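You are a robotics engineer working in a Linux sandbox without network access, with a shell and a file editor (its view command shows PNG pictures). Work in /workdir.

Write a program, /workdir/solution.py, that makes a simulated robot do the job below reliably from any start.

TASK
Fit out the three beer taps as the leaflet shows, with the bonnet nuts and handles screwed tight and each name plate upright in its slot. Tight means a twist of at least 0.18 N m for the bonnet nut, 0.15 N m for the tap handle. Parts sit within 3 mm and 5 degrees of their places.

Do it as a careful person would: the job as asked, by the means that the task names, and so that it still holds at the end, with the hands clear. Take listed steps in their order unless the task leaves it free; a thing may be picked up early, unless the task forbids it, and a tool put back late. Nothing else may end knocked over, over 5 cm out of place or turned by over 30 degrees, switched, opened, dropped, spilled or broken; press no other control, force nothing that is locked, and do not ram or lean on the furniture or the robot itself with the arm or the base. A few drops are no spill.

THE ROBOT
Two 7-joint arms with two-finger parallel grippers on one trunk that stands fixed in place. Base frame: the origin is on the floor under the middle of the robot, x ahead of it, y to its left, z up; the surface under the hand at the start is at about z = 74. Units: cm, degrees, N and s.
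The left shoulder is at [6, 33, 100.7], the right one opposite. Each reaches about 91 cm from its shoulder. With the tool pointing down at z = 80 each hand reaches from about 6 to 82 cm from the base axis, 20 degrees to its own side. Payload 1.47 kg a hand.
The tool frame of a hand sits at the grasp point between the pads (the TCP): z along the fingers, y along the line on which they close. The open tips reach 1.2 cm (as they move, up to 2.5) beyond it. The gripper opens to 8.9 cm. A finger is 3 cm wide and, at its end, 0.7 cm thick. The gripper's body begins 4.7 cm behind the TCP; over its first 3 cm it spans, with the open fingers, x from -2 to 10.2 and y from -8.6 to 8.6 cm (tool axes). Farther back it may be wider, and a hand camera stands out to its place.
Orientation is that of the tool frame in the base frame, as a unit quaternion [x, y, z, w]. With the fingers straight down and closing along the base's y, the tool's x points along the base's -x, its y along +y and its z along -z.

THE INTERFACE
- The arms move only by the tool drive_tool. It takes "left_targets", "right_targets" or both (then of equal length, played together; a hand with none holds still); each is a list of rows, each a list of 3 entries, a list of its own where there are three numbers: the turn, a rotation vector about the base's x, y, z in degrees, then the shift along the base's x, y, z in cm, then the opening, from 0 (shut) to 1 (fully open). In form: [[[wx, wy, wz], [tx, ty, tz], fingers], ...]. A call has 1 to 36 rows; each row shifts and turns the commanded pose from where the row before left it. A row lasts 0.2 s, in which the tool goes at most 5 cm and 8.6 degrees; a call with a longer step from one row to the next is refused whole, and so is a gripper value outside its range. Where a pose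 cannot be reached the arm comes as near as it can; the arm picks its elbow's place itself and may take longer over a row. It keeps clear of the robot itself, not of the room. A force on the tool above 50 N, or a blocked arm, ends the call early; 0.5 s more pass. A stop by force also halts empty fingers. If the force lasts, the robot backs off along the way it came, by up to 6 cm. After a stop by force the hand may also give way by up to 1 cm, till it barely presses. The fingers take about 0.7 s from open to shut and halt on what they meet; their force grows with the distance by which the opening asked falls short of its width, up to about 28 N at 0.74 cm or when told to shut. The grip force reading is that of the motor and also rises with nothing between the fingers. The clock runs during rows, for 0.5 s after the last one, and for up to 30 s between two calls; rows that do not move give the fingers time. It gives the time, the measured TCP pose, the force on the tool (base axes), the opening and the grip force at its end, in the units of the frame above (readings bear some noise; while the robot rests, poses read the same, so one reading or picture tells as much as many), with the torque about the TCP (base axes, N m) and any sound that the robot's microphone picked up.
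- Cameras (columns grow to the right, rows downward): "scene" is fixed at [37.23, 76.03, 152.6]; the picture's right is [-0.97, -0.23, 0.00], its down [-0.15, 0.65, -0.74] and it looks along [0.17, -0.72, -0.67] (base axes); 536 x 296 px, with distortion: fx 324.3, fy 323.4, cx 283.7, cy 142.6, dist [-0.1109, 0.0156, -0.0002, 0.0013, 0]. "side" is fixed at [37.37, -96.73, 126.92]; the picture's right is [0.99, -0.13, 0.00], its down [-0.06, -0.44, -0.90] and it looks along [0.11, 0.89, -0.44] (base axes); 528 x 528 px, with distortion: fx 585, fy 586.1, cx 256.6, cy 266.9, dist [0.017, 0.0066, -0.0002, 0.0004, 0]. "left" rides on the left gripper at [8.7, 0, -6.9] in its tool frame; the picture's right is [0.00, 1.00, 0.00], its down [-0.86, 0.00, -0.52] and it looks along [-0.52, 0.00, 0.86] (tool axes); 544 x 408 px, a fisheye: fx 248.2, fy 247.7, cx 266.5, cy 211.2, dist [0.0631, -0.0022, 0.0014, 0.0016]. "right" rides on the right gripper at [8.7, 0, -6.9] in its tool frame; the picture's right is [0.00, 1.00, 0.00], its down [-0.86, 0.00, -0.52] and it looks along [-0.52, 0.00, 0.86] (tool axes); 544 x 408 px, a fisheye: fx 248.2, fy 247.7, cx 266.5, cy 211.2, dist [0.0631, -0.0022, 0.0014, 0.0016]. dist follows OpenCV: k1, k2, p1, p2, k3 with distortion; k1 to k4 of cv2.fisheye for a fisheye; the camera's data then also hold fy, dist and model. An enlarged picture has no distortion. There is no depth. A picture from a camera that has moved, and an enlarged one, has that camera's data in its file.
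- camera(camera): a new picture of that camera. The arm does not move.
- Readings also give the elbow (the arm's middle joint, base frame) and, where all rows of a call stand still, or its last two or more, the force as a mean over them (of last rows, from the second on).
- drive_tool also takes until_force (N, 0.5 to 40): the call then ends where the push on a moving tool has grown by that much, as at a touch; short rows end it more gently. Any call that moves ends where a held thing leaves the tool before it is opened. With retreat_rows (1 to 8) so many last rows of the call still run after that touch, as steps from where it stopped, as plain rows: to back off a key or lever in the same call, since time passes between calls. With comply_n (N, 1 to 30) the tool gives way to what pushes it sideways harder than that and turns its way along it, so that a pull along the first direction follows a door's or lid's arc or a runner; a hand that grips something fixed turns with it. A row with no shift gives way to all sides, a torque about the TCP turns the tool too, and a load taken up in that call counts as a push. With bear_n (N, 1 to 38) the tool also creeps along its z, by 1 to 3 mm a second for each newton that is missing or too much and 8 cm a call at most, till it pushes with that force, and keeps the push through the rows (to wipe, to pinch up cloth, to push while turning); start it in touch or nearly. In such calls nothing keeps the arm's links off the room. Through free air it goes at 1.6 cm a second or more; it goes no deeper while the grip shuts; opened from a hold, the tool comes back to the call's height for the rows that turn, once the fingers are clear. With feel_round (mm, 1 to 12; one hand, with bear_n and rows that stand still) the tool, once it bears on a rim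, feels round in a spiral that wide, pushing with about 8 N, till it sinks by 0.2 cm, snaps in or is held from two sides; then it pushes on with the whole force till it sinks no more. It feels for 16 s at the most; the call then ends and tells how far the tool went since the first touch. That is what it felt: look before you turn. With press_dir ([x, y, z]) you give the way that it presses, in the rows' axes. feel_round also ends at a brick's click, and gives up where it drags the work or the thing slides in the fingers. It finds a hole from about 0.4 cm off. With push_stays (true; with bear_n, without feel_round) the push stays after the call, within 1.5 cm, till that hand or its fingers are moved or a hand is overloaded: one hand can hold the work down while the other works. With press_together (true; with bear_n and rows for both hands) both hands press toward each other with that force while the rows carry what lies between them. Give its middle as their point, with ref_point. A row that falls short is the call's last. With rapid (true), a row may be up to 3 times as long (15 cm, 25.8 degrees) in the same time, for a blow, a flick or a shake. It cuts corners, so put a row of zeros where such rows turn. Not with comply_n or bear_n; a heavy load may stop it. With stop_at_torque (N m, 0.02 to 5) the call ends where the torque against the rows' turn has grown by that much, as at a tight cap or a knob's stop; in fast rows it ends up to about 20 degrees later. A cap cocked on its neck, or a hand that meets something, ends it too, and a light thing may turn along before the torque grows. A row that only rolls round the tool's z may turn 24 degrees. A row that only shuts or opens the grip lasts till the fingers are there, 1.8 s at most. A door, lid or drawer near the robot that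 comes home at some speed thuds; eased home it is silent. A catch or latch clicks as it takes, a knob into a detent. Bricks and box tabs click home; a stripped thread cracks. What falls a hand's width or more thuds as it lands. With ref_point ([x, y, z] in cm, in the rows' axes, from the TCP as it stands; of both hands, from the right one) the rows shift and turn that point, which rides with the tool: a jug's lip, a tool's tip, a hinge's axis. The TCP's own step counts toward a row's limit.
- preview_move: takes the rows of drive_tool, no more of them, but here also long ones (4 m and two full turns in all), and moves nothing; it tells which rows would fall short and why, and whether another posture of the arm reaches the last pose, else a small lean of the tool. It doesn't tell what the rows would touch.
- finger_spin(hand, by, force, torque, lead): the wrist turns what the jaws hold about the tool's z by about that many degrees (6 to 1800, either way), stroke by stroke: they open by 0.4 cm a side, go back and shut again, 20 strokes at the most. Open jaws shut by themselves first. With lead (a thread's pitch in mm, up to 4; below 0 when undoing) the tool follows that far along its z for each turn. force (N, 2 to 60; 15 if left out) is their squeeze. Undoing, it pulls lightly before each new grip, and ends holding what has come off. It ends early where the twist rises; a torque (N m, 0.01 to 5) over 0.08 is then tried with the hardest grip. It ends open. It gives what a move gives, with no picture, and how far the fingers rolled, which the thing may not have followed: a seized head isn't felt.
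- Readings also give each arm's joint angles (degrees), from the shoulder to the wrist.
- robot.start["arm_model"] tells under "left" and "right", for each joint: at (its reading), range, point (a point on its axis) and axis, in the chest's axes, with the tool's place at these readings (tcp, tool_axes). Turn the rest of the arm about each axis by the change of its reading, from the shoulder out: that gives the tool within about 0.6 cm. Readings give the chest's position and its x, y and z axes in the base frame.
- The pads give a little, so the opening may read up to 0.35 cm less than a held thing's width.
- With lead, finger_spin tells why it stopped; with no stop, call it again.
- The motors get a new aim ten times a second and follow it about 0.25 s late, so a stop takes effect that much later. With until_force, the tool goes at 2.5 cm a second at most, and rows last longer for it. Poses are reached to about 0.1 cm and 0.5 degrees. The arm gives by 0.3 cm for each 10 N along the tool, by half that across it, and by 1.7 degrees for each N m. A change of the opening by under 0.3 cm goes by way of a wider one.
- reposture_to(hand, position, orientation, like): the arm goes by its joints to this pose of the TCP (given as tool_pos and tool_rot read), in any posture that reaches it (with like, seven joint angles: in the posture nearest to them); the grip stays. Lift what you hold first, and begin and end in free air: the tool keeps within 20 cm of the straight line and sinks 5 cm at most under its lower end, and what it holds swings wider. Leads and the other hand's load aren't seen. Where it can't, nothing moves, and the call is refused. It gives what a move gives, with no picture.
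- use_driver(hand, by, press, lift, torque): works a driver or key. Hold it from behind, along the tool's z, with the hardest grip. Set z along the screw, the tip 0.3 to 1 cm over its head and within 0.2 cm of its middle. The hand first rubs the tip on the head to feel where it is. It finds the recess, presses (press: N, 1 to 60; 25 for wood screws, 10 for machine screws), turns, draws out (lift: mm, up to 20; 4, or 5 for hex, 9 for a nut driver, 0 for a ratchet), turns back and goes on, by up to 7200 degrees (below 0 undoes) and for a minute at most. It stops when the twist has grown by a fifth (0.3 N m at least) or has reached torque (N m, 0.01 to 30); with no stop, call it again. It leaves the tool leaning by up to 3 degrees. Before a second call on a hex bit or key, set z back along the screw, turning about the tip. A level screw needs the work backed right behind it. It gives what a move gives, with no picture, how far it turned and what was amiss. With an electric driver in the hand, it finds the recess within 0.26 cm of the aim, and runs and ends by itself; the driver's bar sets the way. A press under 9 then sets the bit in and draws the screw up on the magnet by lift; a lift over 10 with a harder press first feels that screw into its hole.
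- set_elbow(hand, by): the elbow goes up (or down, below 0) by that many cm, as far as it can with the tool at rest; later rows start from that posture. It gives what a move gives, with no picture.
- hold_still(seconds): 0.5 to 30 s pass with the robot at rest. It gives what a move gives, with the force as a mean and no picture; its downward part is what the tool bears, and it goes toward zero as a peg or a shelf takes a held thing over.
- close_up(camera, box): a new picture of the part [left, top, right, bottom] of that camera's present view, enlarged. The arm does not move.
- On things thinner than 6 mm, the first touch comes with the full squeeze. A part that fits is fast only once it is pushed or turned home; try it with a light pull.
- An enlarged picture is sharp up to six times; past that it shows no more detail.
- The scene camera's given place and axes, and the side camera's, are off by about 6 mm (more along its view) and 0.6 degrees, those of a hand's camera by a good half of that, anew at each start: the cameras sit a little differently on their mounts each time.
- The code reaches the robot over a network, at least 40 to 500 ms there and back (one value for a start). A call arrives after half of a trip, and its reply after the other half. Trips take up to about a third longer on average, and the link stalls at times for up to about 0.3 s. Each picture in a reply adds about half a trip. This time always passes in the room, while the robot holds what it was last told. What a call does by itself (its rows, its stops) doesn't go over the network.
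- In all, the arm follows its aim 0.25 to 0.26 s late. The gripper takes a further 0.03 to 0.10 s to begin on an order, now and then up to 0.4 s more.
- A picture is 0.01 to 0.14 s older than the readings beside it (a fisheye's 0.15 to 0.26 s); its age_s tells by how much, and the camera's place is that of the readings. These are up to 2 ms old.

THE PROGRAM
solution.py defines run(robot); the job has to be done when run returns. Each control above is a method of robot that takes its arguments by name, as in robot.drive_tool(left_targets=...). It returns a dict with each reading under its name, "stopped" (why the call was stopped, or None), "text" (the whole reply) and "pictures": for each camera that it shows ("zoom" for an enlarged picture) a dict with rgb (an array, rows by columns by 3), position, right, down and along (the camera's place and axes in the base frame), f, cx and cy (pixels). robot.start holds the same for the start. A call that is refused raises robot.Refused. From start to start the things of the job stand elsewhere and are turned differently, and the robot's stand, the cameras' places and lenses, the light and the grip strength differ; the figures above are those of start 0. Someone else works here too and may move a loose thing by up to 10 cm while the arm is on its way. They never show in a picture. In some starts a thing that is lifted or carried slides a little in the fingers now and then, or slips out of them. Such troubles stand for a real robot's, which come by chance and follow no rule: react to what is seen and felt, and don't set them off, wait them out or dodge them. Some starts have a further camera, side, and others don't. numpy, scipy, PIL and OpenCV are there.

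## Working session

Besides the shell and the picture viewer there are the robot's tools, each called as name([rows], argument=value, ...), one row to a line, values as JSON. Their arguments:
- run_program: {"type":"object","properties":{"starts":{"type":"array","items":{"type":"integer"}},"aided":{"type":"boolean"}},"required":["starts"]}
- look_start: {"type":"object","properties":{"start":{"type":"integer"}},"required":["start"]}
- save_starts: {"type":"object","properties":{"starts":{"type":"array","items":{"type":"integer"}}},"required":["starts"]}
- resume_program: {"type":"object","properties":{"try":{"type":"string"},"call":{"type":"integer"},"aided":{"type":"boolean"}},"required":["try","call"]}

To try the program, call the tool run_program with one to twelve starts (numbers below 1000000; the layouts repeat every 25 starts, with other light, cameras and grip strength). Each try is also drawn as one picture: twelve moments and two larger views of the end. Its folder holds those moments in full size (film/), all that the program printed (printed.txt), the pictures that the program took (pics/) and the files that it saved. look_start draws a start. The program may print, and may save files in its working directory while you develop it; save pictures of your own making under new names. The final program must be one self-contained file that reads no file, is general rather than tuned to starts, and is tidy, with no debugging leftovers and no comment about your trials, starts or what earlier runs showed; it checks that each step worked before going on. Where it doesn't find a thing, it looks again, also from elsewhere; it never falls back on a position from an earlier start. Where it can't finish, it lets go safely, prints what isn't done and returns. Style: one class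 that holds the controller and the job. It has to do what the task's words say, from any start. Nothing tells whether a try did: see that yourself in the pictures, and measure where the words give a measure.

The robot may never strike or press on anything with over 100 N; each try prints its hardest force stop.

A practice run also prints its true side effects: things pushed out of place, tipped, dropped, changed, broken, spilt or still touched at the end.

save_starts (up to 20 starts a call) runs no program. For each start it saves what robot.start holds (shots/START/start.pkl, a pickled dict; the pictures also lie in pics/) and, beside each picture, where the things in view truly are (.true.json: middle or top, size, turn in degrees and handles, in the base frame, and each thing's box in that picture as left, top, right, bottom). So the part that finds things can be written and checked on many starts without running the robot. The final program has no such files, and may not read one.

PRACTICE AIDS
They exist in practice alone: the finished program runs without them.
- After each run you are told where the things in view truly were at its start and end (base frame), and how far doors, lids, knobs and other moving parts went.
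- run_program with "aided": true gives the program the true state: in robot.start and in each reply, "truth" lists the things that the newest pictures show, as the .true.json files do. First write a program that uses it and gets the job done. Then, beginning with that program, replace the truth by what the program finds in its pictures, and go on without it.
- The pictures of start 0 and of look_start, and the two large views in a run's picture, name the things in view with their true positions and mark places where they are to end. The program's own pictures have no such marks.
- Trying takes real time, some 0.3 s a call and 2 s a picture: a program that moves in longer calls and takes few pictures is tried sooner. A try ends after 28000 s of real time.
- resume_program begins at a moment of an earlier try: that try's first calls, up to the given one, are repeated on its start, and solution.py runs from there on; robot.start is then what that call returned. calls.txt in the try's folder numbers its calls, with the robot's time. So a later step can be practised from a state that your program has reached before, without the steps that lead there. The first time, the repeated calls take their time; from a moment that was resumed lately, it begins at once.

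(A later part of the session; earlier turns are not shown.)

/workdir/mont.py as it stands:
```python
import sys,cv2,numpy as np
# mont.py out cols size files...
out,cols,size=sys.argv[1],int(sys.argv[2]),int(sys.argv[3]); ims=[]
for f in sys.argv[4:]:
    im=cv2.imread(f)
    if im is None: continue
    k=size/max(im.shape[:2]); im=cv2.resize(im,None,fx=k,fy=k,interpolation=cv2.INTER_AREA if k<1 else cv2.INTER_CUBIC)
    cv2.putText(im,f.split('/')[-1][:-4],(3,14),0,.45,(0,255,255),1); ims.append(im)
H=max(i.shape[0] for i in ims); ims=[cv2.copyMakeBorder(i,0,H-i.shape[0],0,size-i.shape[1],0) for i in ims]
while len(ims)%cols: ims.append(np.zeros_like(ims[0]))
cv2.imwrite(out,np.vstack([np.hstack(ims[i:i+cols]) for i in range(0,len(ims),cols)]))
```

```bash
cd /workdir && cp job.py job_v2.py && grep -vE '^   #' runs/024_start12/log.txt | cut -c1-200 | head -90
```

```text
#40 t91.3 ===== clear_the_way True
#40 t91.3 ===== fit_part rail None
#40 t91.3 free rail [-18.    5.    0.8]
#43 t119.9 seen rail  0.99 moved [-0.24 -0.12 -0.02] [-0.01  0.01 -0.96] true [ 0.05 -0.02  0.02]
#49 t148.2 touch [-0.02  0.17 -0.07] [0.  3.5 0. ]
#55 t156.7 seen rail  0.94 moved [-0.01 -0.07 -0.01] [-0.05  0.01  0.11] true [0.06 0.02 0.03]
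#55 t156.7 free rail [-18.14   5.24   0.77]
#62 t185.5 touch [ 0.03  0.03 -0.06] [0.  3.5 0. ]
#68 t195.0 seen rail  0.98 moved [-0.17 -0.27 -0.  ] [-0.01 -0.01  2.44] true [0.04 0.01 0.03]
#70 t197.8 seen rail  1.00 moved [ 0.   -0.02  0.01] [ 0.   -0.   -0.09] true [0.04 0.02 0.02]
#73 t206.3 SETBACK the fingers met something beside the rail
#75 t212.3 seen rail  0.56 moved [-1.41  1.21  0.01] [-0.01 -0.    0.22] true [-1.76 -2.98  0.01]
#82 t226.1 seen rail held 0.68 moved [-0.01 -0.89  0.  ] [0.07 0.12 0.2 ] true [ 0.06 -2.53  0.06]
#86 t260.6 put rail [ 0.05 -0.73  0.12]
#89 t263.8 seen rail  0.58 moved [ 0.02 -0.06  0.52] [-1.83  0.92 -0.12] true [-0.02 -3.7   0.08]
#89 t263.8 ===== clear_the_way False
#89 t263.8 ===== fit_part plate green
#92 t281.6 seen plate  0.99 moved [-0.29  0.03 -0.01] [-0.    0.02  0.35] true [ 0.1  -0.07  0.01]
#101 t299.2 seen plate held 0.98 moved [-0.03  0.04  0.04] [-0.03 -0.47  0.06] true [ 0.15 -0.07  0.  ]
#106 t353.5 put plate [ 0.31 -0.9   2.24]
#106 t353.5 SETBACK the plate did not go home
#109 t359.3 seen plate held 0.99 moved [-0.02  0.01  0.02] [-0.12  0.41 -0.23] true [ 0.14  0.   -0.05]
#110 t363.1 put plate [0.01 0.   0.05]
#114 t367.4 seen plate  0.99 moved [ 0.08 -0.04 -0.01] [-0.    0.02 -0.08] true [ 0.12 -0.03  0.02]
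#121 t381.1 seen plate held 0.99 moved [-0.04  0.05  0.02] [-0.02 -0.29  0.24] true [ 0.12 -0.05 -0.01]
#126 t435.5 put plate [0.18 0.28 2.17]
#126 t435.5 SETBACK the plate did not go home
#129 t441.4 seen plate held 0.98 moved [ 0.01  0.01 -0.01] [-0.04  0.08  0.02] true [ 0.11 -0.09 -0.03]
#131 t446.2 put plate [-0.07 -0.2   0.04]
#135 t450.5 seen plate  0.99 moved [-0.05 -0.22 -0.01] [-0.    0.02  0.12] true [ 0.16 -0.05  0.01]
#143 t465.5 seen plate held 0.99 moved [-0.01  0.06  0.07] [-0.12 -0.29 -0.32] true [ 0.19 -0.07  0.02]
#148 t520.0 put plate [ 0.33 -1.03  2.12]
#148 t520.0 SETBACK the plate did not go home
#151 t525.6 seen plate held 0.99 moved [-0.07 -0.01  0.03] [-0.11  1.14 -0.2 ] true [ 0.19 -0.06 -0.06]
#153 t530.3 put plate [-0.08  0.12  0.03]
#157 t534.5 seen plate  0.98 moved [-0.08  0.08  0.01] [-0.    0.01  0.06] true [ 0.18 -0.06 -0.  ]
#165 t549.3 seen plate held 0.99 moved [0.   0.05 0.04] [-0.01 -0.36 -0.18] true [ 0.19 -0.01 -0.06]
#170 t603.7 put plate [ 0.1  -0.32  2.24]
#170 t603.7 SETBACK the plate did not go home
#173 t609.6 seen plate held 0.98 moved [ 0.01  0.03 -0.  ] [ 0.14  0.09 -0.  ] true [ 0.17 -0.05 -0.05]
#174 t613.2 put plate [0.02 0.02 0.04]
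#178 t617.4 seen plate  0.78 moved [-0.51  0.03  0.01] [ 0.01 -0.01 -0.15] true [ 0.42 -0.11 -0.  ]
#187 t633.6 seen plate held 0.99 moved [0.58 0.08 0.07] [ 0.38 -5.62  0.29] true [ 0.19 -0.08 -0.07]
#192 t688.3 put plate [-0.12  0.44  2.24]
#192 t688.3 SETBACK the plate did not go home
#192 t688.3 ===== fit_part plate blue
#195 t694.2 seen plate held 0.99 moved [ 0.01 -0.01 -0.  ] [-0.09  0.03 -0.04] true [ 0.12 -0.04  0.  ]
#197 t698.9 put plate [0.01 0.09 0.06]
#201 t703.4 seen plate  0.99 moved [-0.27  0.05 -0.01] [0.   0.02 0.29] true [ 0.09 -0.09  0.01]
#208 t717.4 seen plate held 0.99 moved [-0.01  0.04  0.01] [-0.02 -0.46  0.01] true [ 0.11 -0.09 -0.04]
#213 t771.5 put plate [ 0.13 -0.83  2.52]
#213 t771.5 SETBACK the plate did not go home
#231 t807.8 seen plate  0.78 moved [0.11 0.   0.03] [ 0.   -0.02  0.33] true [ 0.21 -0.04  0.27]
#233 t810.2 seen plate  0.88 moved [-0.08 -0.12  0.  ] [0.   0.   0.73] true [0.29 0.08 0.27]
#241 t824.8 seen plate held 0.99 moved [0.14 0.05 0.43] [-0.31 -0.22 -0.62] true [ 0.16 -0.07 -0.03]
#247 t879.9 put plate [0.8  0.2  2.49]
#247 t879.9 SETBACK the plate did not go home
#265 t916.4 seen plate  0.97 moved [ 0.05 -0.07  0.01] [ 0.   -0.    0.45] true [0.06 0.03 0.29]
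#267 t919.2 seen plate  0.97 moved [-0.25  0.15  0.  ] [-0.01  0.   -0.03] true [ 0.32 -0.13  0.29]
#275 t933.7 seen plate held 0.99 moved [0.22 0.07 0.29] [ 0.25 -0.9   0.31] true [ 0.2  -0.04  0.01]
#280 t988.0 put plate [-0.16  0.6   2.5 ]
#280 t988.0 SETBACK the plate did not go home
#298 t1024.7 seen plate  0.97 moved [ 0.06 -0.03  0.01] [ 0.   -0.01  1.62] true [0.06 0.01 0.29]
#300 t1027.6 seen plate  1.00 moved [-0.27  0.12 -0.  ] [-0.01  0.    0.06] true [ 0.33 -0.11  0.29]
#309 t1043.2 seen plate held 0.99 moved [0.17 0.05 0.32] [-0.01 -0.53  0.09] true [ 0.12 -0.11 -0.06]
#313 t1096.4 put plate [-0.05 -0.82  2.51]
#313 t1096.4 SETBACK the plate did not go home
#331 t1132.9 seen plate  0.98 moved [ 0.08 -0.03  0.01] [ 0.   -0.04 -1.68] true [0.04 0.02 0.29]
#333 t1135.7 seen plate  0.97 moved [-0.21 -0.03  0.  ] [0.01 0.   0.45] true [0.25 0.04 0.29]
#341 t1150.3 seen plate held 0.98 moved [0.14 0.06 0.3 ] [-0.04 -0.51 -0.22] true [ 0.08 -0.03 -0.04]
#346 t1204.5 put plate [0.57 0.6  2.51]
#346 t1204.5 SETBACK the plate did not go home
#346 t1204.5 ===== fit_part plate red
#364 t1241.2 seen plate  1.00 moved [-0.01 -0.12  0.01] [-0.   -0.02  1.89] true [0.03 0.16 0.29]
#366 t1245.4 seen plate  1.00 moved [ 0.22 -0.02 -0.01] [-0.    0.04  0.13] true [ 0.09 -0.02  0.01]
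#375 t1262.3 seen plate held 0.96 moved [ 0.    0.06 -0.  ] [-0.03 -0.36 -0.1 ] true [ 0.14 -0.12  0.08]
#380 t1317.3 put plate [0.51 0.24 1.72]
#380 t1317.3 SETBACK the plate did not go home
#399 t1358.6 seen plate  0.98 moved [-0.01 -0.09  0.03] [-0.01 -0.02  0.52] true [0.13 0.04 0.27]
#401 t1362.4 seen plate  0.90 moved [-0.16 -0.06  0.  ] [0.01 0.01 0.15] true [0.29 0.11 0.26]
#409 t1376.9 seen plate held 0.99 moved [ 0.14 -0.01  0.25] [-0.09 -0.75 -0.29] true [ 0.12  0.   -0.03]
#414 t1431.5 put plate [-0.17 -1.17  1.85]
#414 t1431.5 SETBACK the plate did not go home
#432 t1468.5 seen plate  0.98 moved [-0.07 -0.05  0.04] [-0.   -0.03  0.1 ] true [0.08 0.1  0.26]
#434 t1472.1 seen plate  0.98 moved [-0.13  0.   -0.  ] [0.01 0.   0.38] true [0.21 0.1  0.27]
#442 t1486.7 seen plate held 0.99 moved [ 0.13 -0.    0.28] [-0.07 -0.23 -0.56] true [ 0.12 -0.04 -0.02]
#448 t1542.3 put plate [0.42 0.76 1.76]
#448 t1542.3 SETBACK the plate did not go home
#466 t1580.4 seen plate  0.97 moved [-0.15 -0.05  0.04] [-0.   -0.02  1.24] true [0.07 0.07 0.26]
#468 t1584.0 seen plate  1.00 moved [-0.15  0.09 -0.  ] [-0.   -0.   -0.55] true [ 0.22 -0.02  0.27]
```

View /workdir/runs/024_start12/film.png

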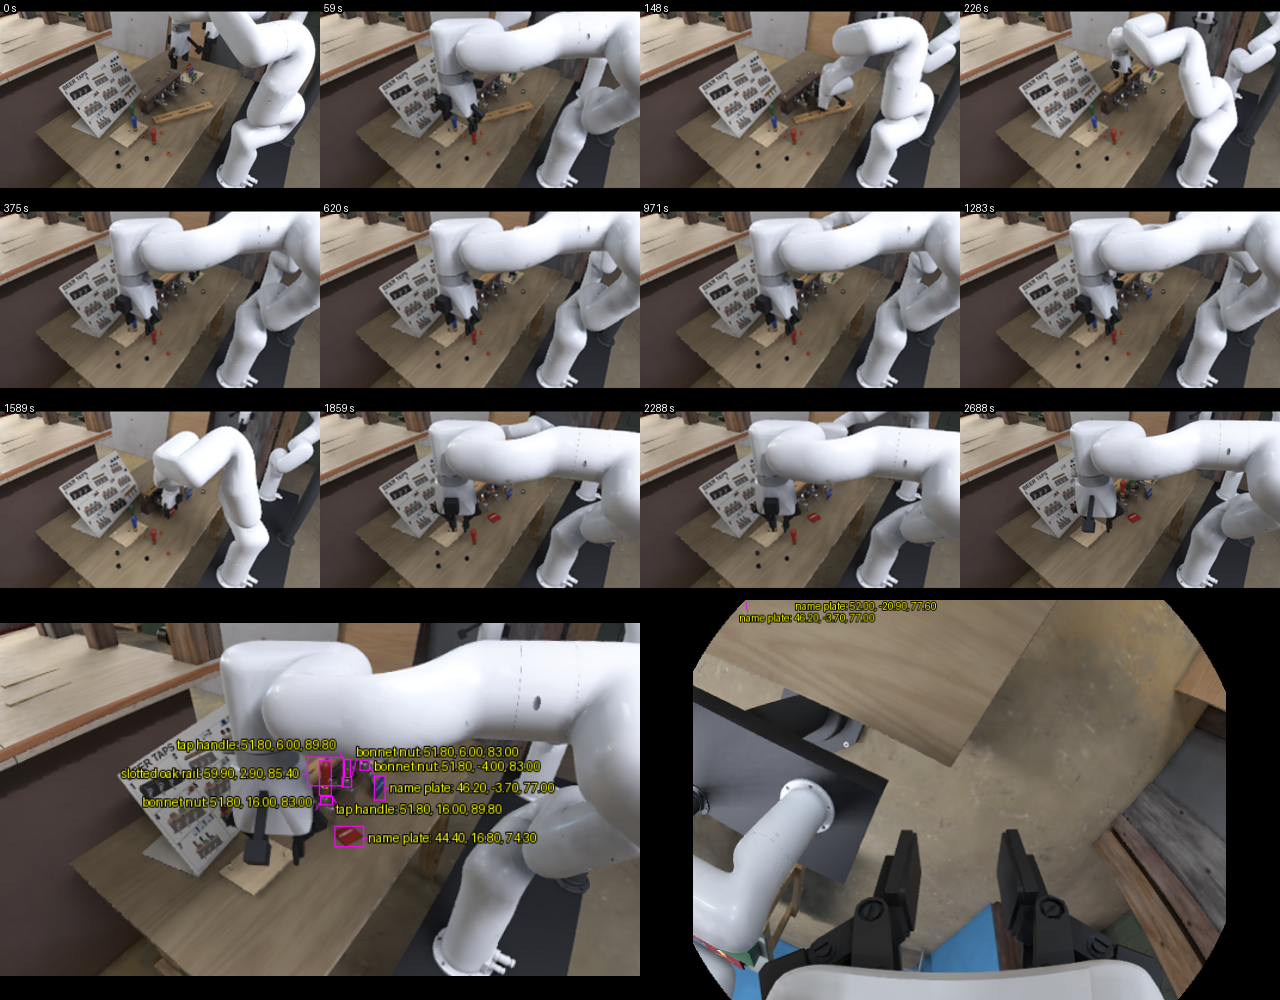

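```bash
cd /workdir && awk '/#40 t91.3 ===== fit/,/#90 /' runs/024_start12/log.txt | cut -c1-330
```

```text
#40 t91.3 ===== fit_part rail None
#40 t91.3 free rail [-18.    5.    0.8]
   #41 t118.6 cpu24.9 drive_ l rows6 {} rel[-20.32   4.56  17.92] z[ 0.14  0.06 -0.99] op8.9 F[-0.4, 0.6, -0.2] M[0.01, -0.02, -0.01] j[  4 -15  32 140   0  48 132]  []
#43 t119.9 seen rail  0.99 moved [-0.24 -0.12 -0.02] [-0.01  0.01 -0.96] true [ 0.05 -0.02  0.02]
   #44 t139.9 cpu11.9 drive_ l rows35 {} rel[-18.88   5.49  10.92] z[ 0.17 -0.11 -0.98] op0.0 F[-0.9, -1.1, -0.1] M[-0.01, 0.0, 0.02] j[  34   -7   -3  150   -1   25 -133]  []
   #45 t141.5 cpu0.0 drive_ l rows4 {'until_force': 6} rel[-18.02   5.37   9.25] z[ 0.18 -0.1  -0.98] op0.0 F[-0.1, -0.6, -1.1] M[0.0, 0.0, 0.04] j[  34   -3   -3  150   -1   21 -133]  []
   #46 t143.9 cpu0.0 drive_ l rows8 {'until_force': 6} rel[-17.3    4.83   5.29] z[ 0.18 -0.1  -0.98] op0.0 F[-0.1, 0.2, 0.7] M[-0.02, -0.03, 0.0] j[  34    6   -2  148   -1   14 -133]  []
   #47 t144.9 cpu0.0 drive_ l rows1 {'until_force': 6} rel[-17.19   4.7    5.08] z[ 0.18 -0.1  -0.98] op0.0 F[0.1, 0.3, -0.9] M[0.0, 0.02, 0.02] j[  34    6   -2  148   -1   13 -133]  []
   #48 t145.9 cpu0.0 drive_ l rows1 {'until_force': 6} rel[-17.26   4.82   4.9 ] z[ 0.18 -0.1  -0.98] op0.0 F[-0.2, -1.0, 0.6] M[0.03, -0.02, 0.03] j[  34    6   -2  148    0   13 -134]  []
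   #49 t148.2 cpu0.0 drive_ l rows8 {'until_force': 2.5} rel[-17.24   4.99   4.19] z[ 0.18 -0.1  -0.98] op0.0 F[-0.4, 0.0, 0.3] M[0.0, -0.05, 0.02] j[  33    8   -2  149    1   12 -134] stopped in row 7 (left hand): the force on the tool changed by as much as was asked; the commanded pose now lies on the row's line, as far along
#49 t148.2 touch [-0.02  0.17 -0.07] [0.  3.5 0. ]
   #50 t149.7 cpu0.0 drive_ l rows9 {'bear_n': 7, 'press_dir': [0, 0, -1], 'until_force': 12} rel[-17.14   5.42   4.17] z[ 0.18 -0.11 -0.98] op0.0 F[-0.3, 0.8, 2.0] M[0.01, 0.05, -0.02] j[  32    8   -1  149    2   11 -136] stopped in row 4 (left hand): the force on the tool changed by as much as was asked; the commanded pose no
   #51 t151.1 cpu0.0 drive_ l rows3 {'until_force': 12} rel[-17.08   5.45   5.35] z[ 0.18 -0.11 -0.98] op0.0 F[1.2, 0.6, -0.6] M[-0.02, -0.01, 0.0] j[  32    5   -2  149    1   13 -135]  []
   #52 t152.6 cpu0.0 drive_ l rows4 {} rel[-17.13   5.5   10.3 ] z[ 0.18 -0.11 -0.98] op0.0 F[0.0, 0.6, -0.2] M[0.0, -0.04, -0.01] j[  32   -3   -1  148    0   23 -135]  []
   #53 t155.4 cpu0.2 drive_ l rows9 {} rel[-14.28  14.77  14.81] z[-0.24 -0.57 -0.79] op0.0 F[0.6, 0.1, -0.2] M[0.0, -0.01, -0.02] j[  19    7  -20  126   39   70 -158]  []
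#55 t156.7 seen rail  0.94 moved [-0.01 -0.07 -0.01] [-0.05  0.01  0.11] true [0.06 0.02 0.03]
#55 t156.7 free rail [-18.14   5.24   0.77]
   #56 t176.5 cpu12.4 drive_ l rows31 {} rel[-19.2    4.82  11.09] z[ 0.18 -0.1  -0.98] op0.0 F[-0.6, 0.0, -0.6] M[-0.03, 0.03, -0.02] j[ 17  -7  16 150   3  25 122]  []
   #57 t178.1 cpu0.0 drive_ l rows4 {'until_force': 6} rel[-18.74   4.68   9.16] z[ 0.18 -0.11 -0.98] op0.0 F[-0.1, -0.2, -1.0] M[-0.01, 0.01, -0.02] j[ 16  -3  17 150   1  21 122]  []
   #58 t180.4 cpu0.0 drive_ l rows8 {'until_force': 6} rel[-17.96   4.06   5.37] z[ 0.18 -0.11 -0.98] op0.0 F[0.1, 0.3, 0.2] M[-0.05, 0.01, -0.01] j[ 16   6  16 149  -8  14 128]  []
   #59 t181.4 cpu0.0 drive_ l rows1 {'until_force': 6} rel[-17.93   4.24   4.95] z[ 0.18 -0.1  -0.98] op0.0 F[-0.2, 0.0, -0.4] M[0.01, 0.0, -0.01] j[ 16   6  15 149  -8  13 129]  []
   #60 t182.4 cpu0.0 drive_ l rows1 {'until_force': 6} rel[-17.9    4.1    4.93] z[ 0.18 -0.11 -0.98] op0.0 F[-0.2, -1.3, -0.1] M[0.0, 0.01, 0.01] j[ 16   6  15 149  -9  13 129]  []
   #61 t183.4 cpu0.0 drive_ l rows1 {'until_force': 6} rel[-17.93   4.14   4.85] z[ 0.18 -0.1  -0.98] op0.0 F[-0.4, 1.0, -0.1] M[-0.01, -0.03, 0.02] j[ 17   7  15 148  -9  14 130]  []
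   #62 t185.5 cpu0.0 drive_ l rows8 {'until_force': 2.5} rel[-17.88   4.19   4.17] z[ 0.18 -0.1  -0.98] op0.0 F[-0.6, 0.6, 0.3] M[-0.04, 0.01, -0.02] j[ 17   8  14 148 -11  12 131] stopped in row 7 (left hand): the force on the tool changed by as much as was asked; the commanded pose now lies on the row's line, as far along as t
#62 t185.5 touch [ 0.03  0.03 -0.06] [0.  3.5 0. ]
   #63 t188.1 cpu0.0 drive_ l rows9 {'bear_n': 7, 'press_dir': [0, 0, -1], 'until_force': 12} rel[-17.69   7.57   4.1 ] z[ 0.18 -0.11 -0.98] op0.0 F[0.6, -0.4, 6.8] M[0.03, 0.02, 0.03] j[ 12   6  16 152  -4  10 121]  []
   #64 t189.5 cpu0.0 drive_ l rows3 {'until_force': 12} rel[-17.89   7.74   4.9 ] z[ 0.18 -0.11 -0.98] op0.0 F[0.3, -0.1, 1.0] M[0.03, 0.03, -0.02] j[ 11   4  16 152  -2  12 119]  []
   #65 t191.2 cpu0.0 drive_ l rows4 {} rel[-17.92   7.78   9.92] z[ 0.18 -0.11 -0.98] op0.0 F[0.0, 0.2, -0.1] M[-0.02, 0.02, 0.01] j[ 12  -6  17 151   6  22 114]  []
   #66 t193.8 cpu0.2 drive_ l rows8 {} rel[-13.27   3.06  16.34] z[-0.26  0.36 -0.9 ] op0.0 F[0.1, -0.4, -0.4] M[0.02, -0.01, -0.02] j[ 18  25  20  95 -15  88 119]  []
#68 t195.0 seen rail  0.98 moved [-0.17 -0.27 -0.  ] [-0.01 -0.01  2.44] true [0.04 0.01 0.03]
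   #69 t197.8 cpu0.4 drive_ l rows6 {} rel[-18.21   8.19   9.42] z[-0.  0. -1.] op6.51 F[0.8, 0.9, -0.4] M[0.0, -0.03, 0.0] j[  6   0  22 141   0  39  86]  []
#70 t197.8 seen rail  1.00 moved [ 0.   -0.02  0.01] [ 0.   -0.   -0.09] true [0.04 0.02 0.02]
   #71 t200.4 cpu0.2 drive_ l rows6 {'until_force': 6} rel[-18.     8.47   7.03] z[ 0. -0. -1.] op6.51 F[-0.6, 0.3, 0.5] M[-0.02, 0.04, -0.02] j[  6   3  21 142  -2  34  87]  []
   #72 t203.2 cpu0.0 drive_ l rows9 {'until_force': 6} rel[-18.11   8.35   3.59] z[ 0.  0. -1.] op6.51 F[-0.5, 0.0, 2.2] M[0.0, 0.07, 0.03] j[  7   9  20 143  -7  28  91] stopped in row 9 (left hand): the force on the tool changed by as much as was asked; the commanded pose now lies on the row's line, as far along as the tool go
   #73 t206.3 cpu0.0 drive_ l rows12 {'until_force': 15} rel[-18.16   8.46   9.34] z[ 0.  0. -1.] op6.51 F[0.0, -0.2, 0.1] M[0.01, -0.02, 0.01] j[  7   0  21 142   0  38  86]  []
#73 t206.3 SETBACK the fingers met something beside the rail
   #74 t212.3 cpu0.2 drive_ l rows25 {} rel[-18.19   8.27   9.38] z[ 0.  0. -1.] op6.51 F[0.5, -0.6, 0.2] M[0.02, -0.01, 0.0] j[  8   0  20 142   0  38 -94]  []
#75 t212.3 seen rail  0.56 moved [-1.41  1.21  0.01] [-0.01 -0.    0.22] true [-1.76 -2.98  0.01]
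   #76 t215.1 cpu0.2 drive_ l rows7 {'until_force': 6} rel[-19.47   9.42   6.83] z[ 0.  0. -1.] op6.51 F[0.7, -1.0, 0.1] M[0.0, -0.03, 0.03] j[  8   1  19 146  -1  33 -94]  []
   #77 t217.5 cpu0.0 drive_ l rows8 {'until_force': 6} rel[-19.54   9.57   2.89] z[ 0.  0. -1.] op6.51 F[-0.2, 0.9, -0.3] M[-0.02, -0.02, 0.04] j[  8   8  18 147  -6  26 -90]  []
   #78 t218.5 cpu0.0 drive_ l rows1 {'until_force': 6} rel[-19.55   9.55   2.46] z[-0.01 -0.   -1.  ] op6.51 F[-0.5, 0.1, 0.4] M[-0.01, -0.01, 0.01] j[  8   9  18 147  -6  25 -90]  []
   #79 t220.3 cpu0.0 drive_ l rows1 {} rel[-19.56   9.55   2.47] z[-0.01 -0.   -1.  ] op5.39 F[0.4, 0.3, 1.0] M[-0.15, 0.12, -0.13] j[  8   8  18 147  -6  25 -90]  []
   #80 t222.7 cpu0.0 drive_ l rows4 {'until_force': 12} rel[-19.65   9.51   6.5 ] z[-0. -0. -1.] op5.39 F[-0.4, -0.2, -1.5] M[0.06, -0.02, -0.01] j[  8   1  20 146   0  33 -94]  []
   #81 t226.1 cpu0.1 drive_ l rows13 {} rel[ 0.16  0.08 14.61] z[-0. -0. -1.] op5.39 F[-0.7, -0.1, -1.3] M[0.04, 0.02, -0.01] j[ 13  31  16  90  -9  61 -58]  []
#82 t226.1 seen rail held 0.68 moved [-0.01 -0.89  0.  ] [0.07 0.12 0.2 ] true [ 0.06 -2.53  0.06]
   #83 t228.2 cpu0.4 drive_ l rows2 {'until_force': 6} rel[ 0.05  0.8  14.7 ] z[-0. -0. -1.] op5.39 F[0.6, 0.0, -2.5] M[0.03, 0.01, -0.03] j[ 13  30  16  91  -9  60 -58]  []
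   #84 t230.4 cpu0.0 drive_ l rows9 {'until_force': 4} rel[-0.08  0.83 13.38] z[ 0.   -0.01 -1.  ] op5.39 F[1.3, -0.9, -2.5] M[-0.02, -0.02, 0.12] j[ 12  30  16  93  -9  58 -58] stopped in row 7 (left hand): the force on the tool changed by as much as was asked; the commanded pose now lies on the row's line, as far along as the 
   #85 t248.0 cpu0.0 drive_ l rows4 {'bear_n': 12, 'feel_round': 3, 'press_dir': [0, 0, -1]} rel[-0.12  1.03 12.79] z[ 0.01 -0.01 -1.  ] op5.45 F[4.4, 7.0, 6.2] M[-0.02, 0.02, 0.67] j[ 12  30  16  95 -10  56 -58]  ['the left tool went since the first touch: [-0.02, 0.21, -0.16]']
   #86 t260.6 cpu0.0 drive_ l rows4 {'bear_n': 12, 'feel_round': 3, 'press_dir': [0, 0, -1]} rel[ 0.05  0.16 12.59] z[ 0.01 -0.01 -1.  ] op5.45 F[8.0, 0.0, 3.1] M[0.15, -0.06, 0.83] j[ 13  31  17  93 -10  56 -58]  ['the left tool went since the first touch: [0.16, -0.87, -0.23]']
#86 t260.6 put rail [ 0.05 -0.73  0.12]
   #87 t262.2 cpu0.0 drive_ l rows1 {} rel[ 0.03  0.16 12.59] z[ 0.01 -0.01 -1.  ] op6.47 F[0.4, -0.7, -0.2] M[0.04, 0.0, 0.0] j[ 13  31  17  93 -10  57 -58]  []
   #88 t263.8 cpu0.0 drive_ l rows4 {} rel[-0.42 -0.16 17.09] z[-0.   -0.01 -1.  ] op6.47 F[0.7, -0.7, -0.1] M[-0.01, 0.01, 0.0] j[ 12  28  18  90  -9  63 -60]  []
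#89 t263.8 seen rail  0.58 moved [ 0.02 -0.06  0.52] [-1.83  0.92 -0.12] true [-0.02 -3.7   0.08]
#89 t263.8 ===== clear_the_way False
#89 t263.8 ===== fit_part plate green
   #90 t277.9 cpu9.9 drive_ l rows15 {} rel[-25.9   46.2   32.12] z[ 0. -0. -1.] op6.47 F[-0.1, 0.0, -0.6] M[0.03, 0.01, 0.02] j[ -16  -29  -15  128   -7   80 -118]  []
```

```bash
cd /workdir && ls runs/024_start12/ov | head -12; python mont.py pics/m.png 3 420 $(ls runs/024_start12/ov/*rail*.jpg)
```

```text
0043_rail.jpg
0055_rail.jpg
0068_rail.jpg
0070_rail.jpg
0075_rail.jpg
0082_rail.jpg
0089_rail.jpg
0092_plate.jpg
0101_plate.jpg
0109_plate.jpg
0114_plate.jpg
0121_plate.jpg
```

View /workdir/pics/m.png

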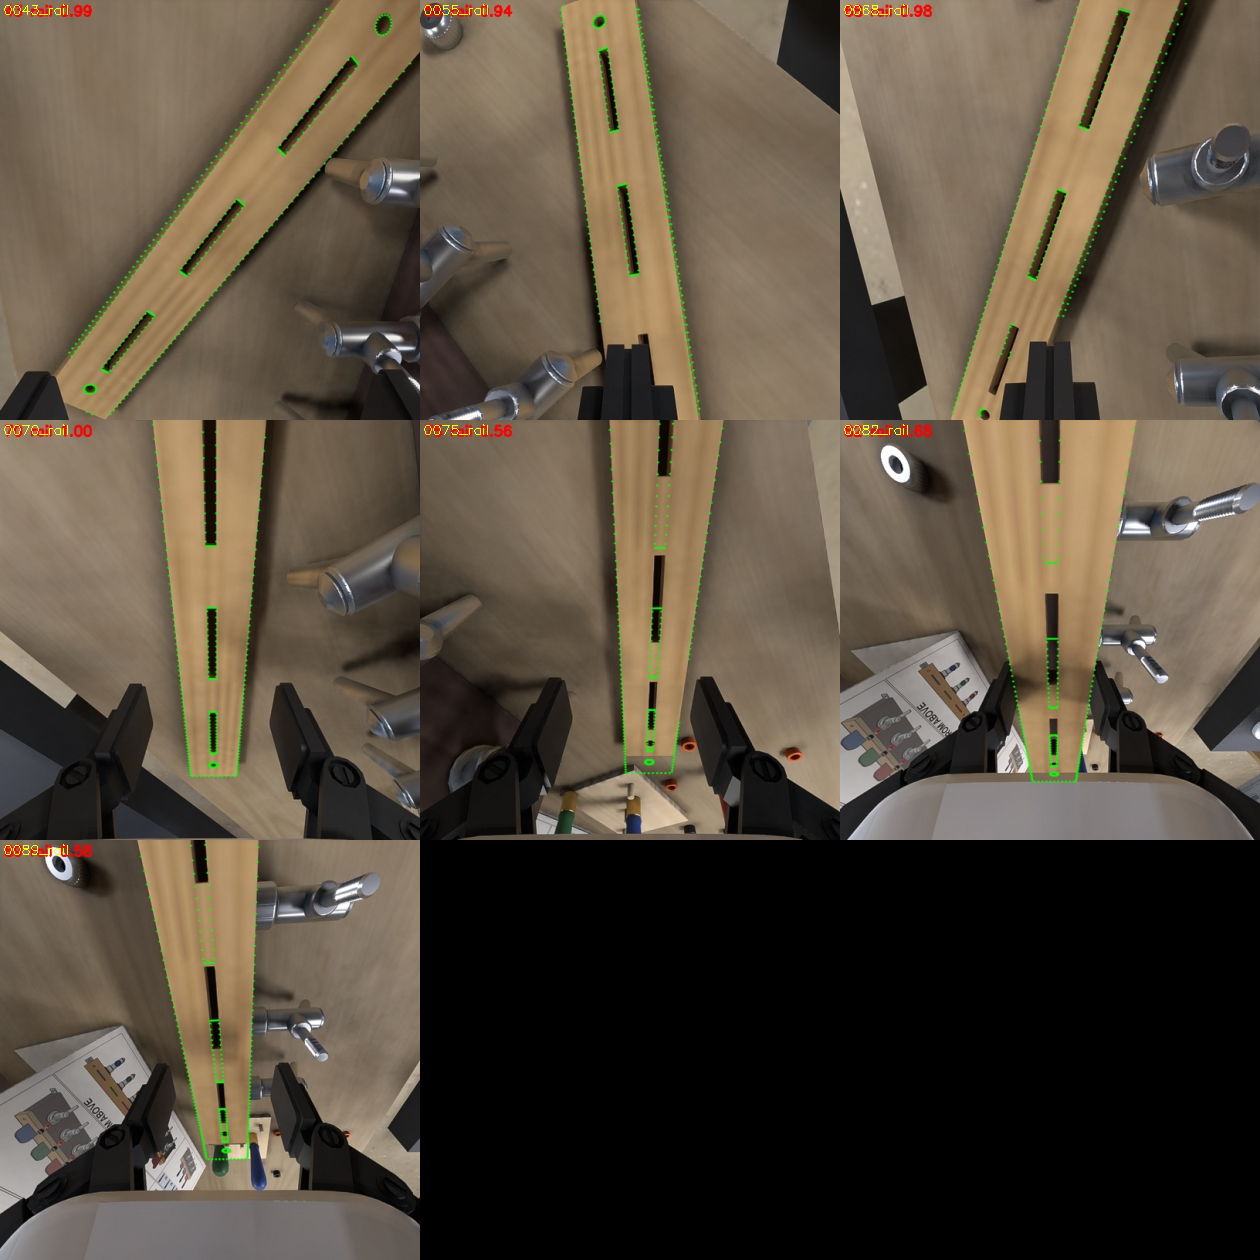

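```bash
cd /workdir && grep -vE '^   #' runs/024_start10/log.txt | cut -c1-150 | sed -n '1,22p'; echo ...; grep -vE '^   #' runs/024_start10/log.txt | cut -c1-150 | awk '/fit_part handle red/,0'; echo; grep -vE '^   #' runs/024_start24/log.txt | cut -c1-150 | awk '/fit_part handle blue/,0'
```

```text
#40 t92.1 ===== clear_the_way True
#40 t92.1 ===== fit_part rail None
#40 t92.1 free rail [-7.   6.   0.8]
#43 t115.1 seen rail  0.95 moved [ 0.31 -0.07 -0.01] [-0.01 -0.   -0.91] true [ 0.01 -0.    0.01]
#43 t115.1 blockers [('nut', array([-18.,  -2.,   1.]))]
#46 t148.3 seen nut  0.85 moved [ 0.05 -0.13  0.02] [ 0.02 -0.01  0.  ] true [-0.03  0.05 -0.02]
#49 t158.0 seen nut  0.84 moved [-0.    0.12  0.  ] [-0.    0.02  0.  ] true [-0.03 -0.06 -0.02]
#57 t170.9 seen nut held 0.93 moved [ 0.04 -0.02  0.04] [-0.22  0.06 -0.  ] true [-0.1  -0.02 -0.06]
#61 t178.2 free rail [-6.69  5.93  0.79]
#64 t189.9 seen rail  1.00 moved [-0.02 -0.07  0.02] [ 0.02 -0.01 -0.03] true [ 0.02  0.07 -0.01]
#76 t240.7 seen rail  0.91 moved [-0.03  0.11 -0.08] [ 0.08 -0.01 -0.18] true [ 0.04 -0.05 -0.13]
#81 t254.7 seen rail  0.93 moved [ 0.03 -0.05 -0.17] [-0.2   0.02  0.14] true [ 0.01 -0.01  0.04]
#89 t269.6 seen rail held 0.79 moved [0.04 0.02 0.03] [-0.06  0.35 -0.07] true [-0.   -0.03 -0.04]
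#91 t274.0 put rail [ 0.06 -0.04  0.03]
#94 t276.8 seen rail  0.90 moved [ 0.04  0.01 -0.  ] [-0.05  0.86  0.16] true [-0.04  0.01  0.  ]
#94 t276.8 ===== clear_the_way False
#94 t276.8 free handle [-6.66 29.21  1.24]
#98 t287.6 seen handle  0.91 moved [-0.01  0.03  0.14] [-1.28 -2.    5.16] true [-0.33  0.22  0.52]
#102 t297.3 seen handle  0.91 moved [-0.18  0.18  0.35] [ 0.36  0.59 -0.15] true [-0.15  0.05  0.23]
#109 t309.0 seen handle held 0.87 moved [ 0.13 -0.18  0.33] [ 1.76  0.93 -0.36] true [-0.05  0.17 -0.01]
#115 t318.2 ===== fit_part plate green
#118 t337.4 seen plate  1.00 moved [ 0.26  0.06 -0.01] [-0.01  0.03 -0.06] true [ 0.05 -0.03  0.01]
...
#447 t1033.6 ===== fit_part handle red
#450 t1041.4 seen handle  0.94 moved [-0.06  0.45 -0.3 ] [ 3.17  1.76 -0.12] true [ 0.15 -0.14  0.26]
#452 t1043.5 seen handle  0.94 moved [-0.   -0.    0.04] [ 0.16  0.09 -0.02] true [ 0.15 -0.13  0.24]
#459 t1058.2 seen handle held 0.87 moved [-0.04  0.06  0.03] [-0.76 -0.6  -0.01] true [-0.04  0.08  0.18]
#464 t1103.9 put handle [-0.5  -1.05 -0.86]
#467 t1106.6 seen handle  0.32 moved [ 0.01  0.05 -0.02] [ 1.19  1.25 -0.  ] true [ -7.62  -3.34 -15.23]
#473 t1120.0 loose 2.37
#474 t1123.6 stroke 312 False
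#477 t1129.7 loose 2.39
#478 t1133.3 stroke 618 False
#482 t1139.8 loose 2.39
#483 t1143.3 stroke 924 False
#486 t1149.5 loose 2.4
#487 t1153.1 stroke 1230 False
#490 t1159.2 loose 2.42
#491 t1161.7 stroke 1428 False
#494 t1168.0 spin the jaws are shut, and hold nothing 0.0 0
#495 t1170.2 spin the jaws are shut, and hold nothing 0.0 0
#496 t1172.5 spin the jaws are shut, and hold nothing 0.0 0
#497 t1174.0 SETBACK the handle does not get tight
#501 t1182.1 spin the jaws are shut, and hold nothing 0.0 0
#502 t1184.4 spin the jaws are shut, and hold nothing 0.0 0
#503 t1186.6 spin the jaws are shut, and hold nothing 0.0 0
#504 t1188.1 SETBACK the handle does not get tight
#508 t1196.5 spin the jaws are shut, and hold nothing 0.0 0
#509 t1198.7 spin the jaws are shut, and hold nothing 0.0 0
#510 t1200.9 spin the jaws are shut, and hold nothing 0.0 0
#511 t1203.2 SETBACK the handle does not get tight
#516 t1213.0 spin the jaws are shut, and hold nothing 0.0 0
#517 t1215.2 spin the jaws are shut, and hold nothing 0.0 0
#518 t1217.4 spin the jaws are shut, and hold nothing 0.0 0
#519 t1219.1 SETBACK the handle does not get tight
#524 t1228.2 spin the jaws are shut, and hold nothing 0.0 0
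#525 t1230.4 spin the jaws are shut, and hold nothing 0.0 0
#526 t1232.7 spin the jaws are shut, and hold nothing 0.0 0
#527 t1234.2 SETBACK the handle does not get tight
#527 t1234.2 ===== fit_part handle green
#529 t1239.5 seen handle  0.97 moved [ 0.24 -0.34  0.01] [0.05 0.01 0.  ] true [-0.03  0.07 -0.06]
#529 t1239.5 free handle [ 2.74 18.66  4.76]
#532 t1246.5 seen handle  0.93 moved [ 0.01  0.08 -0.01] [-0.03  0.06  0.  ] true [-0.04 -0.01 -0.05]
#532 t1246.5 SETBACK there is no way to take the handle
#532 t1246.5 free handle [ 2.76 18.74  4.75]
#532 t1246.5 SETBACK there is no way to take the handle
#532 t1246.5 free handle [ 2.76 18.74  4.75]
#532 t1246.5 SETBACK there is no way to take the handle
#532 t1246.5 free handle [ 2.76 18.74  4.75]
#532 t1246.5 SETBACK there is no way to take the handle
#532 t1246.5 free handle [ 2.76 18.74  4.75]
#532 t1246.5 SETBACK there is no way to take the handle
#532 t1246.5 ===== fit_part handle blue
#534 t1279.4 seen handle  0.52 moved [ 0.26  0.5  -0.65] [-0.39 -2.67 -8.06] true [-0.12  0.18  0.39]
#536 t1281.5 seen handle  0.93 moved [ 0.17  0.33 -0.01] [ 0.04  0.2  -2.69] true [-0.24  0.06  0.41]
#544 t1304.2 seen handle held 0.81 moved [-0.11  0.13 -0.29] [-0.23 -0.8   0.07] true [-0.13 -0.07 -0.02]
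#549 t1321.0 put handle [ 0.2   0.08 -0.01]
#552 t1323.7 seen handle  0.88 moved [ 0.04  0.08 -0.05] [-0.36 -0.55 -0.  ] true [ 0.04 -0.1  -0.  ]
#562 t1355.1 stroke 316 False
#566 t1364.2 stroke 622 False
#570 t1373.9 stroke 928 False
#575 t1384.8 stroke 1233 False
#579 t1393.5 stroke 1428 False
#582 t1409.3 spin the twist at the wrist rose to the torque asked for 21.0 2
#584 t1410.9 seen handle  0.96 moved [ 0.07 -0.05  0.05] [ 0.12  0.12 -0.  ] true [-0.05  0.07 -0.06]

#471 t1064.0 ===== fit_part handle blue
#473 t1069.7 seen handle  0.96 moved [ 0.24 -0.04  0.01] [0.08 0.03 0.  ] true [-0.09  0.04 -0.06]
#482 t1085.9 seen handle held 0.58 moved [ 1.32 -2.45 -0.31] [-13.36  -7.11  -0.1 ] true [-0.86  1.21  0.5 ]
#486 t1094.6 put handle [ 0.02 -0.09 -0.28]
#489 t1096.8 seen handle  0.14 moved [ 0.09 -0.11  0.14] [-0.38 -0.68  0.  ] true [ 0.03 10.07 -0.79]
#489 t1096.8 SETBACK no free way for the left arm
#489 t1096.8 SETBACK no free way for the left arm
#489 t1096.8 SETBACK no free way for the left arm
#489 t1096.8 SETBACK no free way for the left arm
#489 t1096.8 SETBACK no free way for the left arm
#489 t1096.8 SETBACK no free way for the left arm
#489 t1096.8 SETBACK no free way for the left arm
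#489 t1096.8 SETBACK no free way for the left arm
```

```bash
cd /workdir && grep -c SETBACK runs/024_start*/log.txt; for n in 14 18 5 19 1 24; do echo == $n; grep -E 'SETBACK|free|blockers|touch|loose|REFUSED' runs/024_start$n/log.txt | cut -c1-150; done
```

```text
runs/024_start1/log.txt:0
runs/024_start10/log.txt:11
runs/024_start12/log.txt:16
runs/024_start14/log.txt:0
runs/024_start18/log.txt:2
runs/024_start19/log.txt:0
runs/024_start24/log.txt:8
runs/024_start5/log.txt:1
== 14
   #52 t147.1 cpu0.0 drive_ l rows4 {'bear_n': 12, 'feel_round': 3, 'press_dir': [0, 0, -1]} rel[-0.03 -0.03 12.39] z[-0.    0.01 -1.  ] op5.44 F[1.0,
#55 t149.8 free handle [-7.   18.5   4.75]
#73 t185.7 free washer [-10.     2.1    0.39]
#84 t231.6 touch [ 0.05 -0.02 -0.26] [-7. -0.  0.]
#123 t317.4 free plate [  2.5 -37.    3.6]
   #167 t409.1 cpu0.0 drive_ l rows4 {'bear_n': 8, 'feel_round': 3, 'press_dir': [0, 0, -1]} rel[-7.92 10.08 11.58] z[ 0.03 -0.01 -1.  ] op1.65 F[-0.7
   #183 t440.8 cpu0.0 drive_ l rows4 {'bear_n': 8, 'feel_round': 3, 'press_dir': [0, 0, -1]} rel[-7.92 -0.02 11.84] z[-0.26  0.01 -0.97] op1.66 F[0.1,
   #214 t509.5 cpu0.0 drive_ l rows4 {'bear_n': 8, 'feel_round': 3, 'press_dir': [0, 0, -1]} rel[-7.8  10.04 11.17] z[ 0.01  0.01 -1.  ] op2.72 F[-2.1
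   #503 t1158.8 cpu0.0 drive_ l rows4 {'bear_n': 4, 'feel_round': 3, 'press_dir': [0, 0, -1]} rel[ -7.92 -10.07  20.11] z[ 0.01 -0.   -1.  ] op2.7 F[1
== 18
#39 t83.3 free collar [ 5.3  16.2   0.54]
#48 t129.8 touch [-0.   -0.03  0.03] [1.29 4.83 0.  ]
#54 t145.1 free rail [-6.5  5.   0.8]
#58 t160.4 blockers [('washer', array([-13.,  16.,   0.])), ('handle', array([-0., 29.,  6.])), ('washer', array([-16.,  11.,   0.])), ('handle', arra
#127 t322.8 free rail [-6.47  4.78  0.81]
   #155 t408.7 cpu0.0 drive_ r rows4 {'bear_n': 12, 'feel_round': 3, 'press_dir': [0, 0, -1]} rel[ 0.04  0.09 12.15] z[-0.  0. -1.] op5.43 F[0.4, 2.3,
   #200 t513.9 cpu0.0 drive_ r rows4 {'bear_n': 8, 'feel_round': 3, 'press_dir': [0, 0, -1]} rel[-0.25 10.18 14.76] z[ 0.28 -0.02 -0.96] op6.02 F[-1.4
   #266 t651.0 cpu0.0 drive_ r rows4 {'bear_n': 8, 'feel_round': 3, 'press_dir': [0, 0, -1]} rel[-7.9   9.89 11.47] z[-0.01 -0.   -1.  ] op2.74 F[-0.4
   #320 t775.0 cpu0.0 drive_ r rows4 {'bear_n': 8, 'feel_round': 3, 'press_dir': [0, 0, -1]} rel[-7.82 -0.11 11.49] z[-0.  0. -1.] op2.72 F[0.4, 0.7, 
#424 t1075.5 SETBACK the left arm did not arrive
   #480 t1194.7 cpu0.0 drive_ r rows4 {'bear_n': 8, 'feel_round': 3, 'press_dir': [0, 0, -1]} rel[ -7.97 -10.06  12.64] z[ 0.01  0.02 -1.  ] op1.88 F[
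#493 t1218.9 SETBACK the left arm did not arrive
   #520 t1265.1 cpu0.0 drive_ l rows4 {'bear_n': 4, 'feel_round': 3, 'press_dir': [0, 0, -1]} rel[-7.95  9.98 20.07] z[-0.01  0.   -1.  ] op2.73 F[-0.
   #608 t1480.0 cpu0.0 drive_ r rows4 {'bear_n': 4, 'feel_round': 3, 'press_dir': [0, 0, -1]} rel[-7.93 -9.99 20.2 ] z[-0.  0. -1.] op2.7 F[0.1, 0.5, 
== 5
#55 t130.6 free handle [-15.5   13.5    4.75]
#74 t176.8 free washer [-4.    3.3   0.39]
#77 t186.2 blockers [('handle', array([-26.,   3.,   5.]))]
#93 t235.5 free washer [-3.78  3.29  0.39]
#102 t264.1 touch [ 0.04 -0.11 -0.11] [-12.56   3.36   0.  ]
#119 t297.8 free washer [-5.61  3.69  0.39]
#127 t322.1 touch [ 0.06 -0.06 -0.22] [-10.63   2.85   0.  ]
#133 t334.6 free washer [-6.1  -6.    0.39]
#145 t371.2 touch [-0.02  0.05 -0.23] [-10.14   2.72   0.  ]
   #223 t511.6 cpu0.0 drive_ l rows4 {'bear_n': 8, 'feel_round': 3, 'press_dir': [0, 0, -1]} rel[-8.08 -0.05 11.48] z[ 0.02  0.   -1.  ] op1.68 F[-0.4
   #242 t543.8 cpu0.0 drive_ r rows4 {'bear_n': 8, 'feel_round': 3, 'press_dir': [0, 0, -1]} rel[ -7.87 -10.05  11.48] z[ 0.04 -0.   -1.  ] op1.6 F[0.
#254 t560.1 SETBACK the nut was not between the fingers
   #437 t938.9 cpu0.0 drive_ l rows4 {'bear_n': 8, 'feel_round': 3, 'press_dir': [0, 0, -1]} rel[-7.9   9.97 12.71] z[ 0.  0. -1.] op1.89 F[-0.2, -0.4
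   #481 t1011.2 cpu0.0 drive_ l rows4 {'bear_n': 4, 'feel_round': 3, 'press_dir': [0, 0, -1]} rel[-7.98  9.97 20.06] z[-0.   -0.01 -1.  ] op2.72 F[0.7
   #570 t1221.6 cpu0.0 drive_ r rows4 {'bear_n': 4, 'feel_round': 3, 'press_dir': [0, 0, -1]} rel[-7.69 -9.97 22.52] z[ 0.01 -0.01 -1.  ] op2.73 F[-0.
   #571 t1232.3 cpu0.0 drive_ r rows4 {'bear_n': 4, 'feel_round': 3, 'press_dir': [0, 0, -1]} rel[-7.87 -9.84 21.03] z[-0.01 -0.05 -1.  ] op2.75 F[0.0
== 19
#38 t84.0 free collar [ 4.1  -3.9   0.54]
#49 t128.8 touch [-0.   -0.04  0.  ] [4.83 1.29 0.  ]
#66 t157.3 free collar [ 4.89 -3.82  0.54]
#93 t212.7 free washer [-7.3   2.4   0.39]
#102 t241.7 touch [ 0.01  0.1  -0.11] [-8.69  2.33  0.  ]
   #182 t427.5 cpu0.0 drive_ l rows4 {'bear_n': 8, 'feel_round': 3, 'press_dir': [0, 0, -1]} rel[-7.8  10.02 11.53] z[-0.    0.01 -1.  ] op1.67 F[-1.2
   #397 t938.6 cpu0.0 drive_ l rows4 {'bear_n': 8, 'feel_round': 3, 'press_dir': [0, 0, -1]} rel[-8.01 -0.13 13.01] z[ 0.15  0.22 -0.96] op1.84 F[1.4,
   #469 t1085.3 cpu0.0 drive_ l rows4 {'bear_n': 4, 'feel_round': 3, 'press_dir': [0, 0, -1]} rel[-7.78 -0.09 20.13] z[-0.  0. -1.] op2.77 F[0.4, -0.3
== 1
#37 t76.2 free handle [ 4.79 21.84  1.24]
   #66 t165.2 cpu0.0 drive_ r rows4 {'bear_n': 12, 'feel_round': 3, 'press_dir': [0, 0, -1]} rel[-0.01  0.01 12.35] z[ 0.01  0.01 -1.  ] op5.38 F[0.6,
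   #127 t286.9 cpu0.0 drive_ r rows4 {'bear_n': 8, 'feel_round': 3, 'press_dir': [0, 0, -1]} rel[-7.97 10.09 11.44] z[ 0.05 -0.01 -1.  ] op1.66 F[1.2,
   #143 t323.2 cpu0.0 drive_ r rows4 {'bear_n': 8, 'feel_round': 3, 'press_dir': [0, 0, -1]} rel[-8.63 -0.04 11.89] z[ 0.22 -0.   -0.97] op1.6 F[0.1, 
   #175 t397.9 cpu0.0 drive_ r rows4 {'bear_n': 8, 'feel_round': 3, 'press_dir': [0, 0, -1]} rel[-7.87 10.02 11.55] z[ 0.   -0.02 -1.  ] op2.67 F[0.3,
   #227 t526.3 cpu0.0 drive_ r rows4 {'bear_n': 8, 'feel_round': 3, 'press_dir': [0, 0, -1]} rel[-7.86 -0.03 11.51] z[ 0.01  0.   -1.  ] op2.65 F[-0.3
   #348 t798.7 cpu0.0 drive_ l rows4 {'bear_n': 8, 'feel_round': 3, 'press_dir': [0, 0, -1]} rel[-7.98  0.14 12.78] z[ 0.01 -0.02 -1.  ] op1.79 F[0.5,
   #424 t965.0 cpu0.0 drive_ r rows4 {'bear_n': 4, 'feel_round': 3, 'press_dir': [0, 0, -1]} rel[-7.83  0.05 19.97] z[-0.01 -0.   -1.  ] op2.73 F[0.2,
== 24
#56 t137.0 free handle [-12.5   -4.5    4.75]
   #90 t211.4 cpu0.0 drive_ r rows4 {'bear_n': 8, 'feel_round': 3, 'press_dir': [0, 0, -1]} rel[-0.32  0.12 14.8 ] z[ 0.27 -0.   -0.96] op6.03 F[1.3, 
   #106 t242.6 cpu0.0 drive_ r rows4 {'bear_n': 8, 'feel_round': 3, 'press_dir': [0, 0, -1]} rel[-0.09 -9.87 14.49] z[ 0.01  0.   -1.  ] op6.0 F[0.5, 
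   #140 t306.9 cpu0.0 drive_ l rows4 {'bear_n': 8, 'feel_round': 3, 'press_dir': [0, 0, -1]} rel[-7.94 10.04 11.51] z[ 0.01  0.   -1.  ] op1.67 F[0.1,
   #159 t341.6 cpu0.0 drive_ l rows4 {'bear_n': 8, 'feel_round': 3, 'press_dir': [0, 0, -1]} rel[-7.94 -0.05 11.44] z[ 0.01 -0.   -1.  ] op1.68 F[-0.8
   #176 t378.0 cpu0.0 drive_ l rows4 {'bear_n': 8, 'feel_round': 3, 'press_dir': [0, 0, -1]} rel[ -7.79 -10.13  11.75] z[ 0.14 -0.21 -0.97] op1.66 F[-
   #296 t660.2 cpu0.0 drive_ r rows4 {'bear_n': 8, 'feel_round': 3, 'press_dir': [0, 0, -1]} rel[ -7.83 -10.01  11.5 ] z[-0. -0. -1.] op2.63 F[-0.9, -
   #367 t840.1 cpu0.0 drive_ l rows4 {'bear_n': 8, 'feel_round': 3, 'press_dir': [0, 0, -1]} rel[-7.98 -0.12 12.79] z[ 0.03  0.01 -1.  ] op1.86 F[-0.8
   #440 t993.2 cpu0.0 drive_ l rows4 {'bear_n': 4, 'feel_round': 3, 'press_dir': [0, 0, -1]} rel[-7.79 -0.14 20.13] z[ 0.02  0.02 -1.  ] op2.72 F[0.2,
#489 t1096.8 SETBACK no free way for the left arm
#489 t1096.8 SETBACK no free way for the left arm
#489 t1096.8 SETBACK no free way for the left arm
#489 t1096.8 SETBACK no free way for the left arm
#489 t1096.8 SETBACK no free way for the left arm
#489 t1096.8 SETBACK no free way for the left arm
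#489 t1096.8 SETBACK no free way for the left arm
#489 t1096.8 SETBACK no free way for the left arm
```

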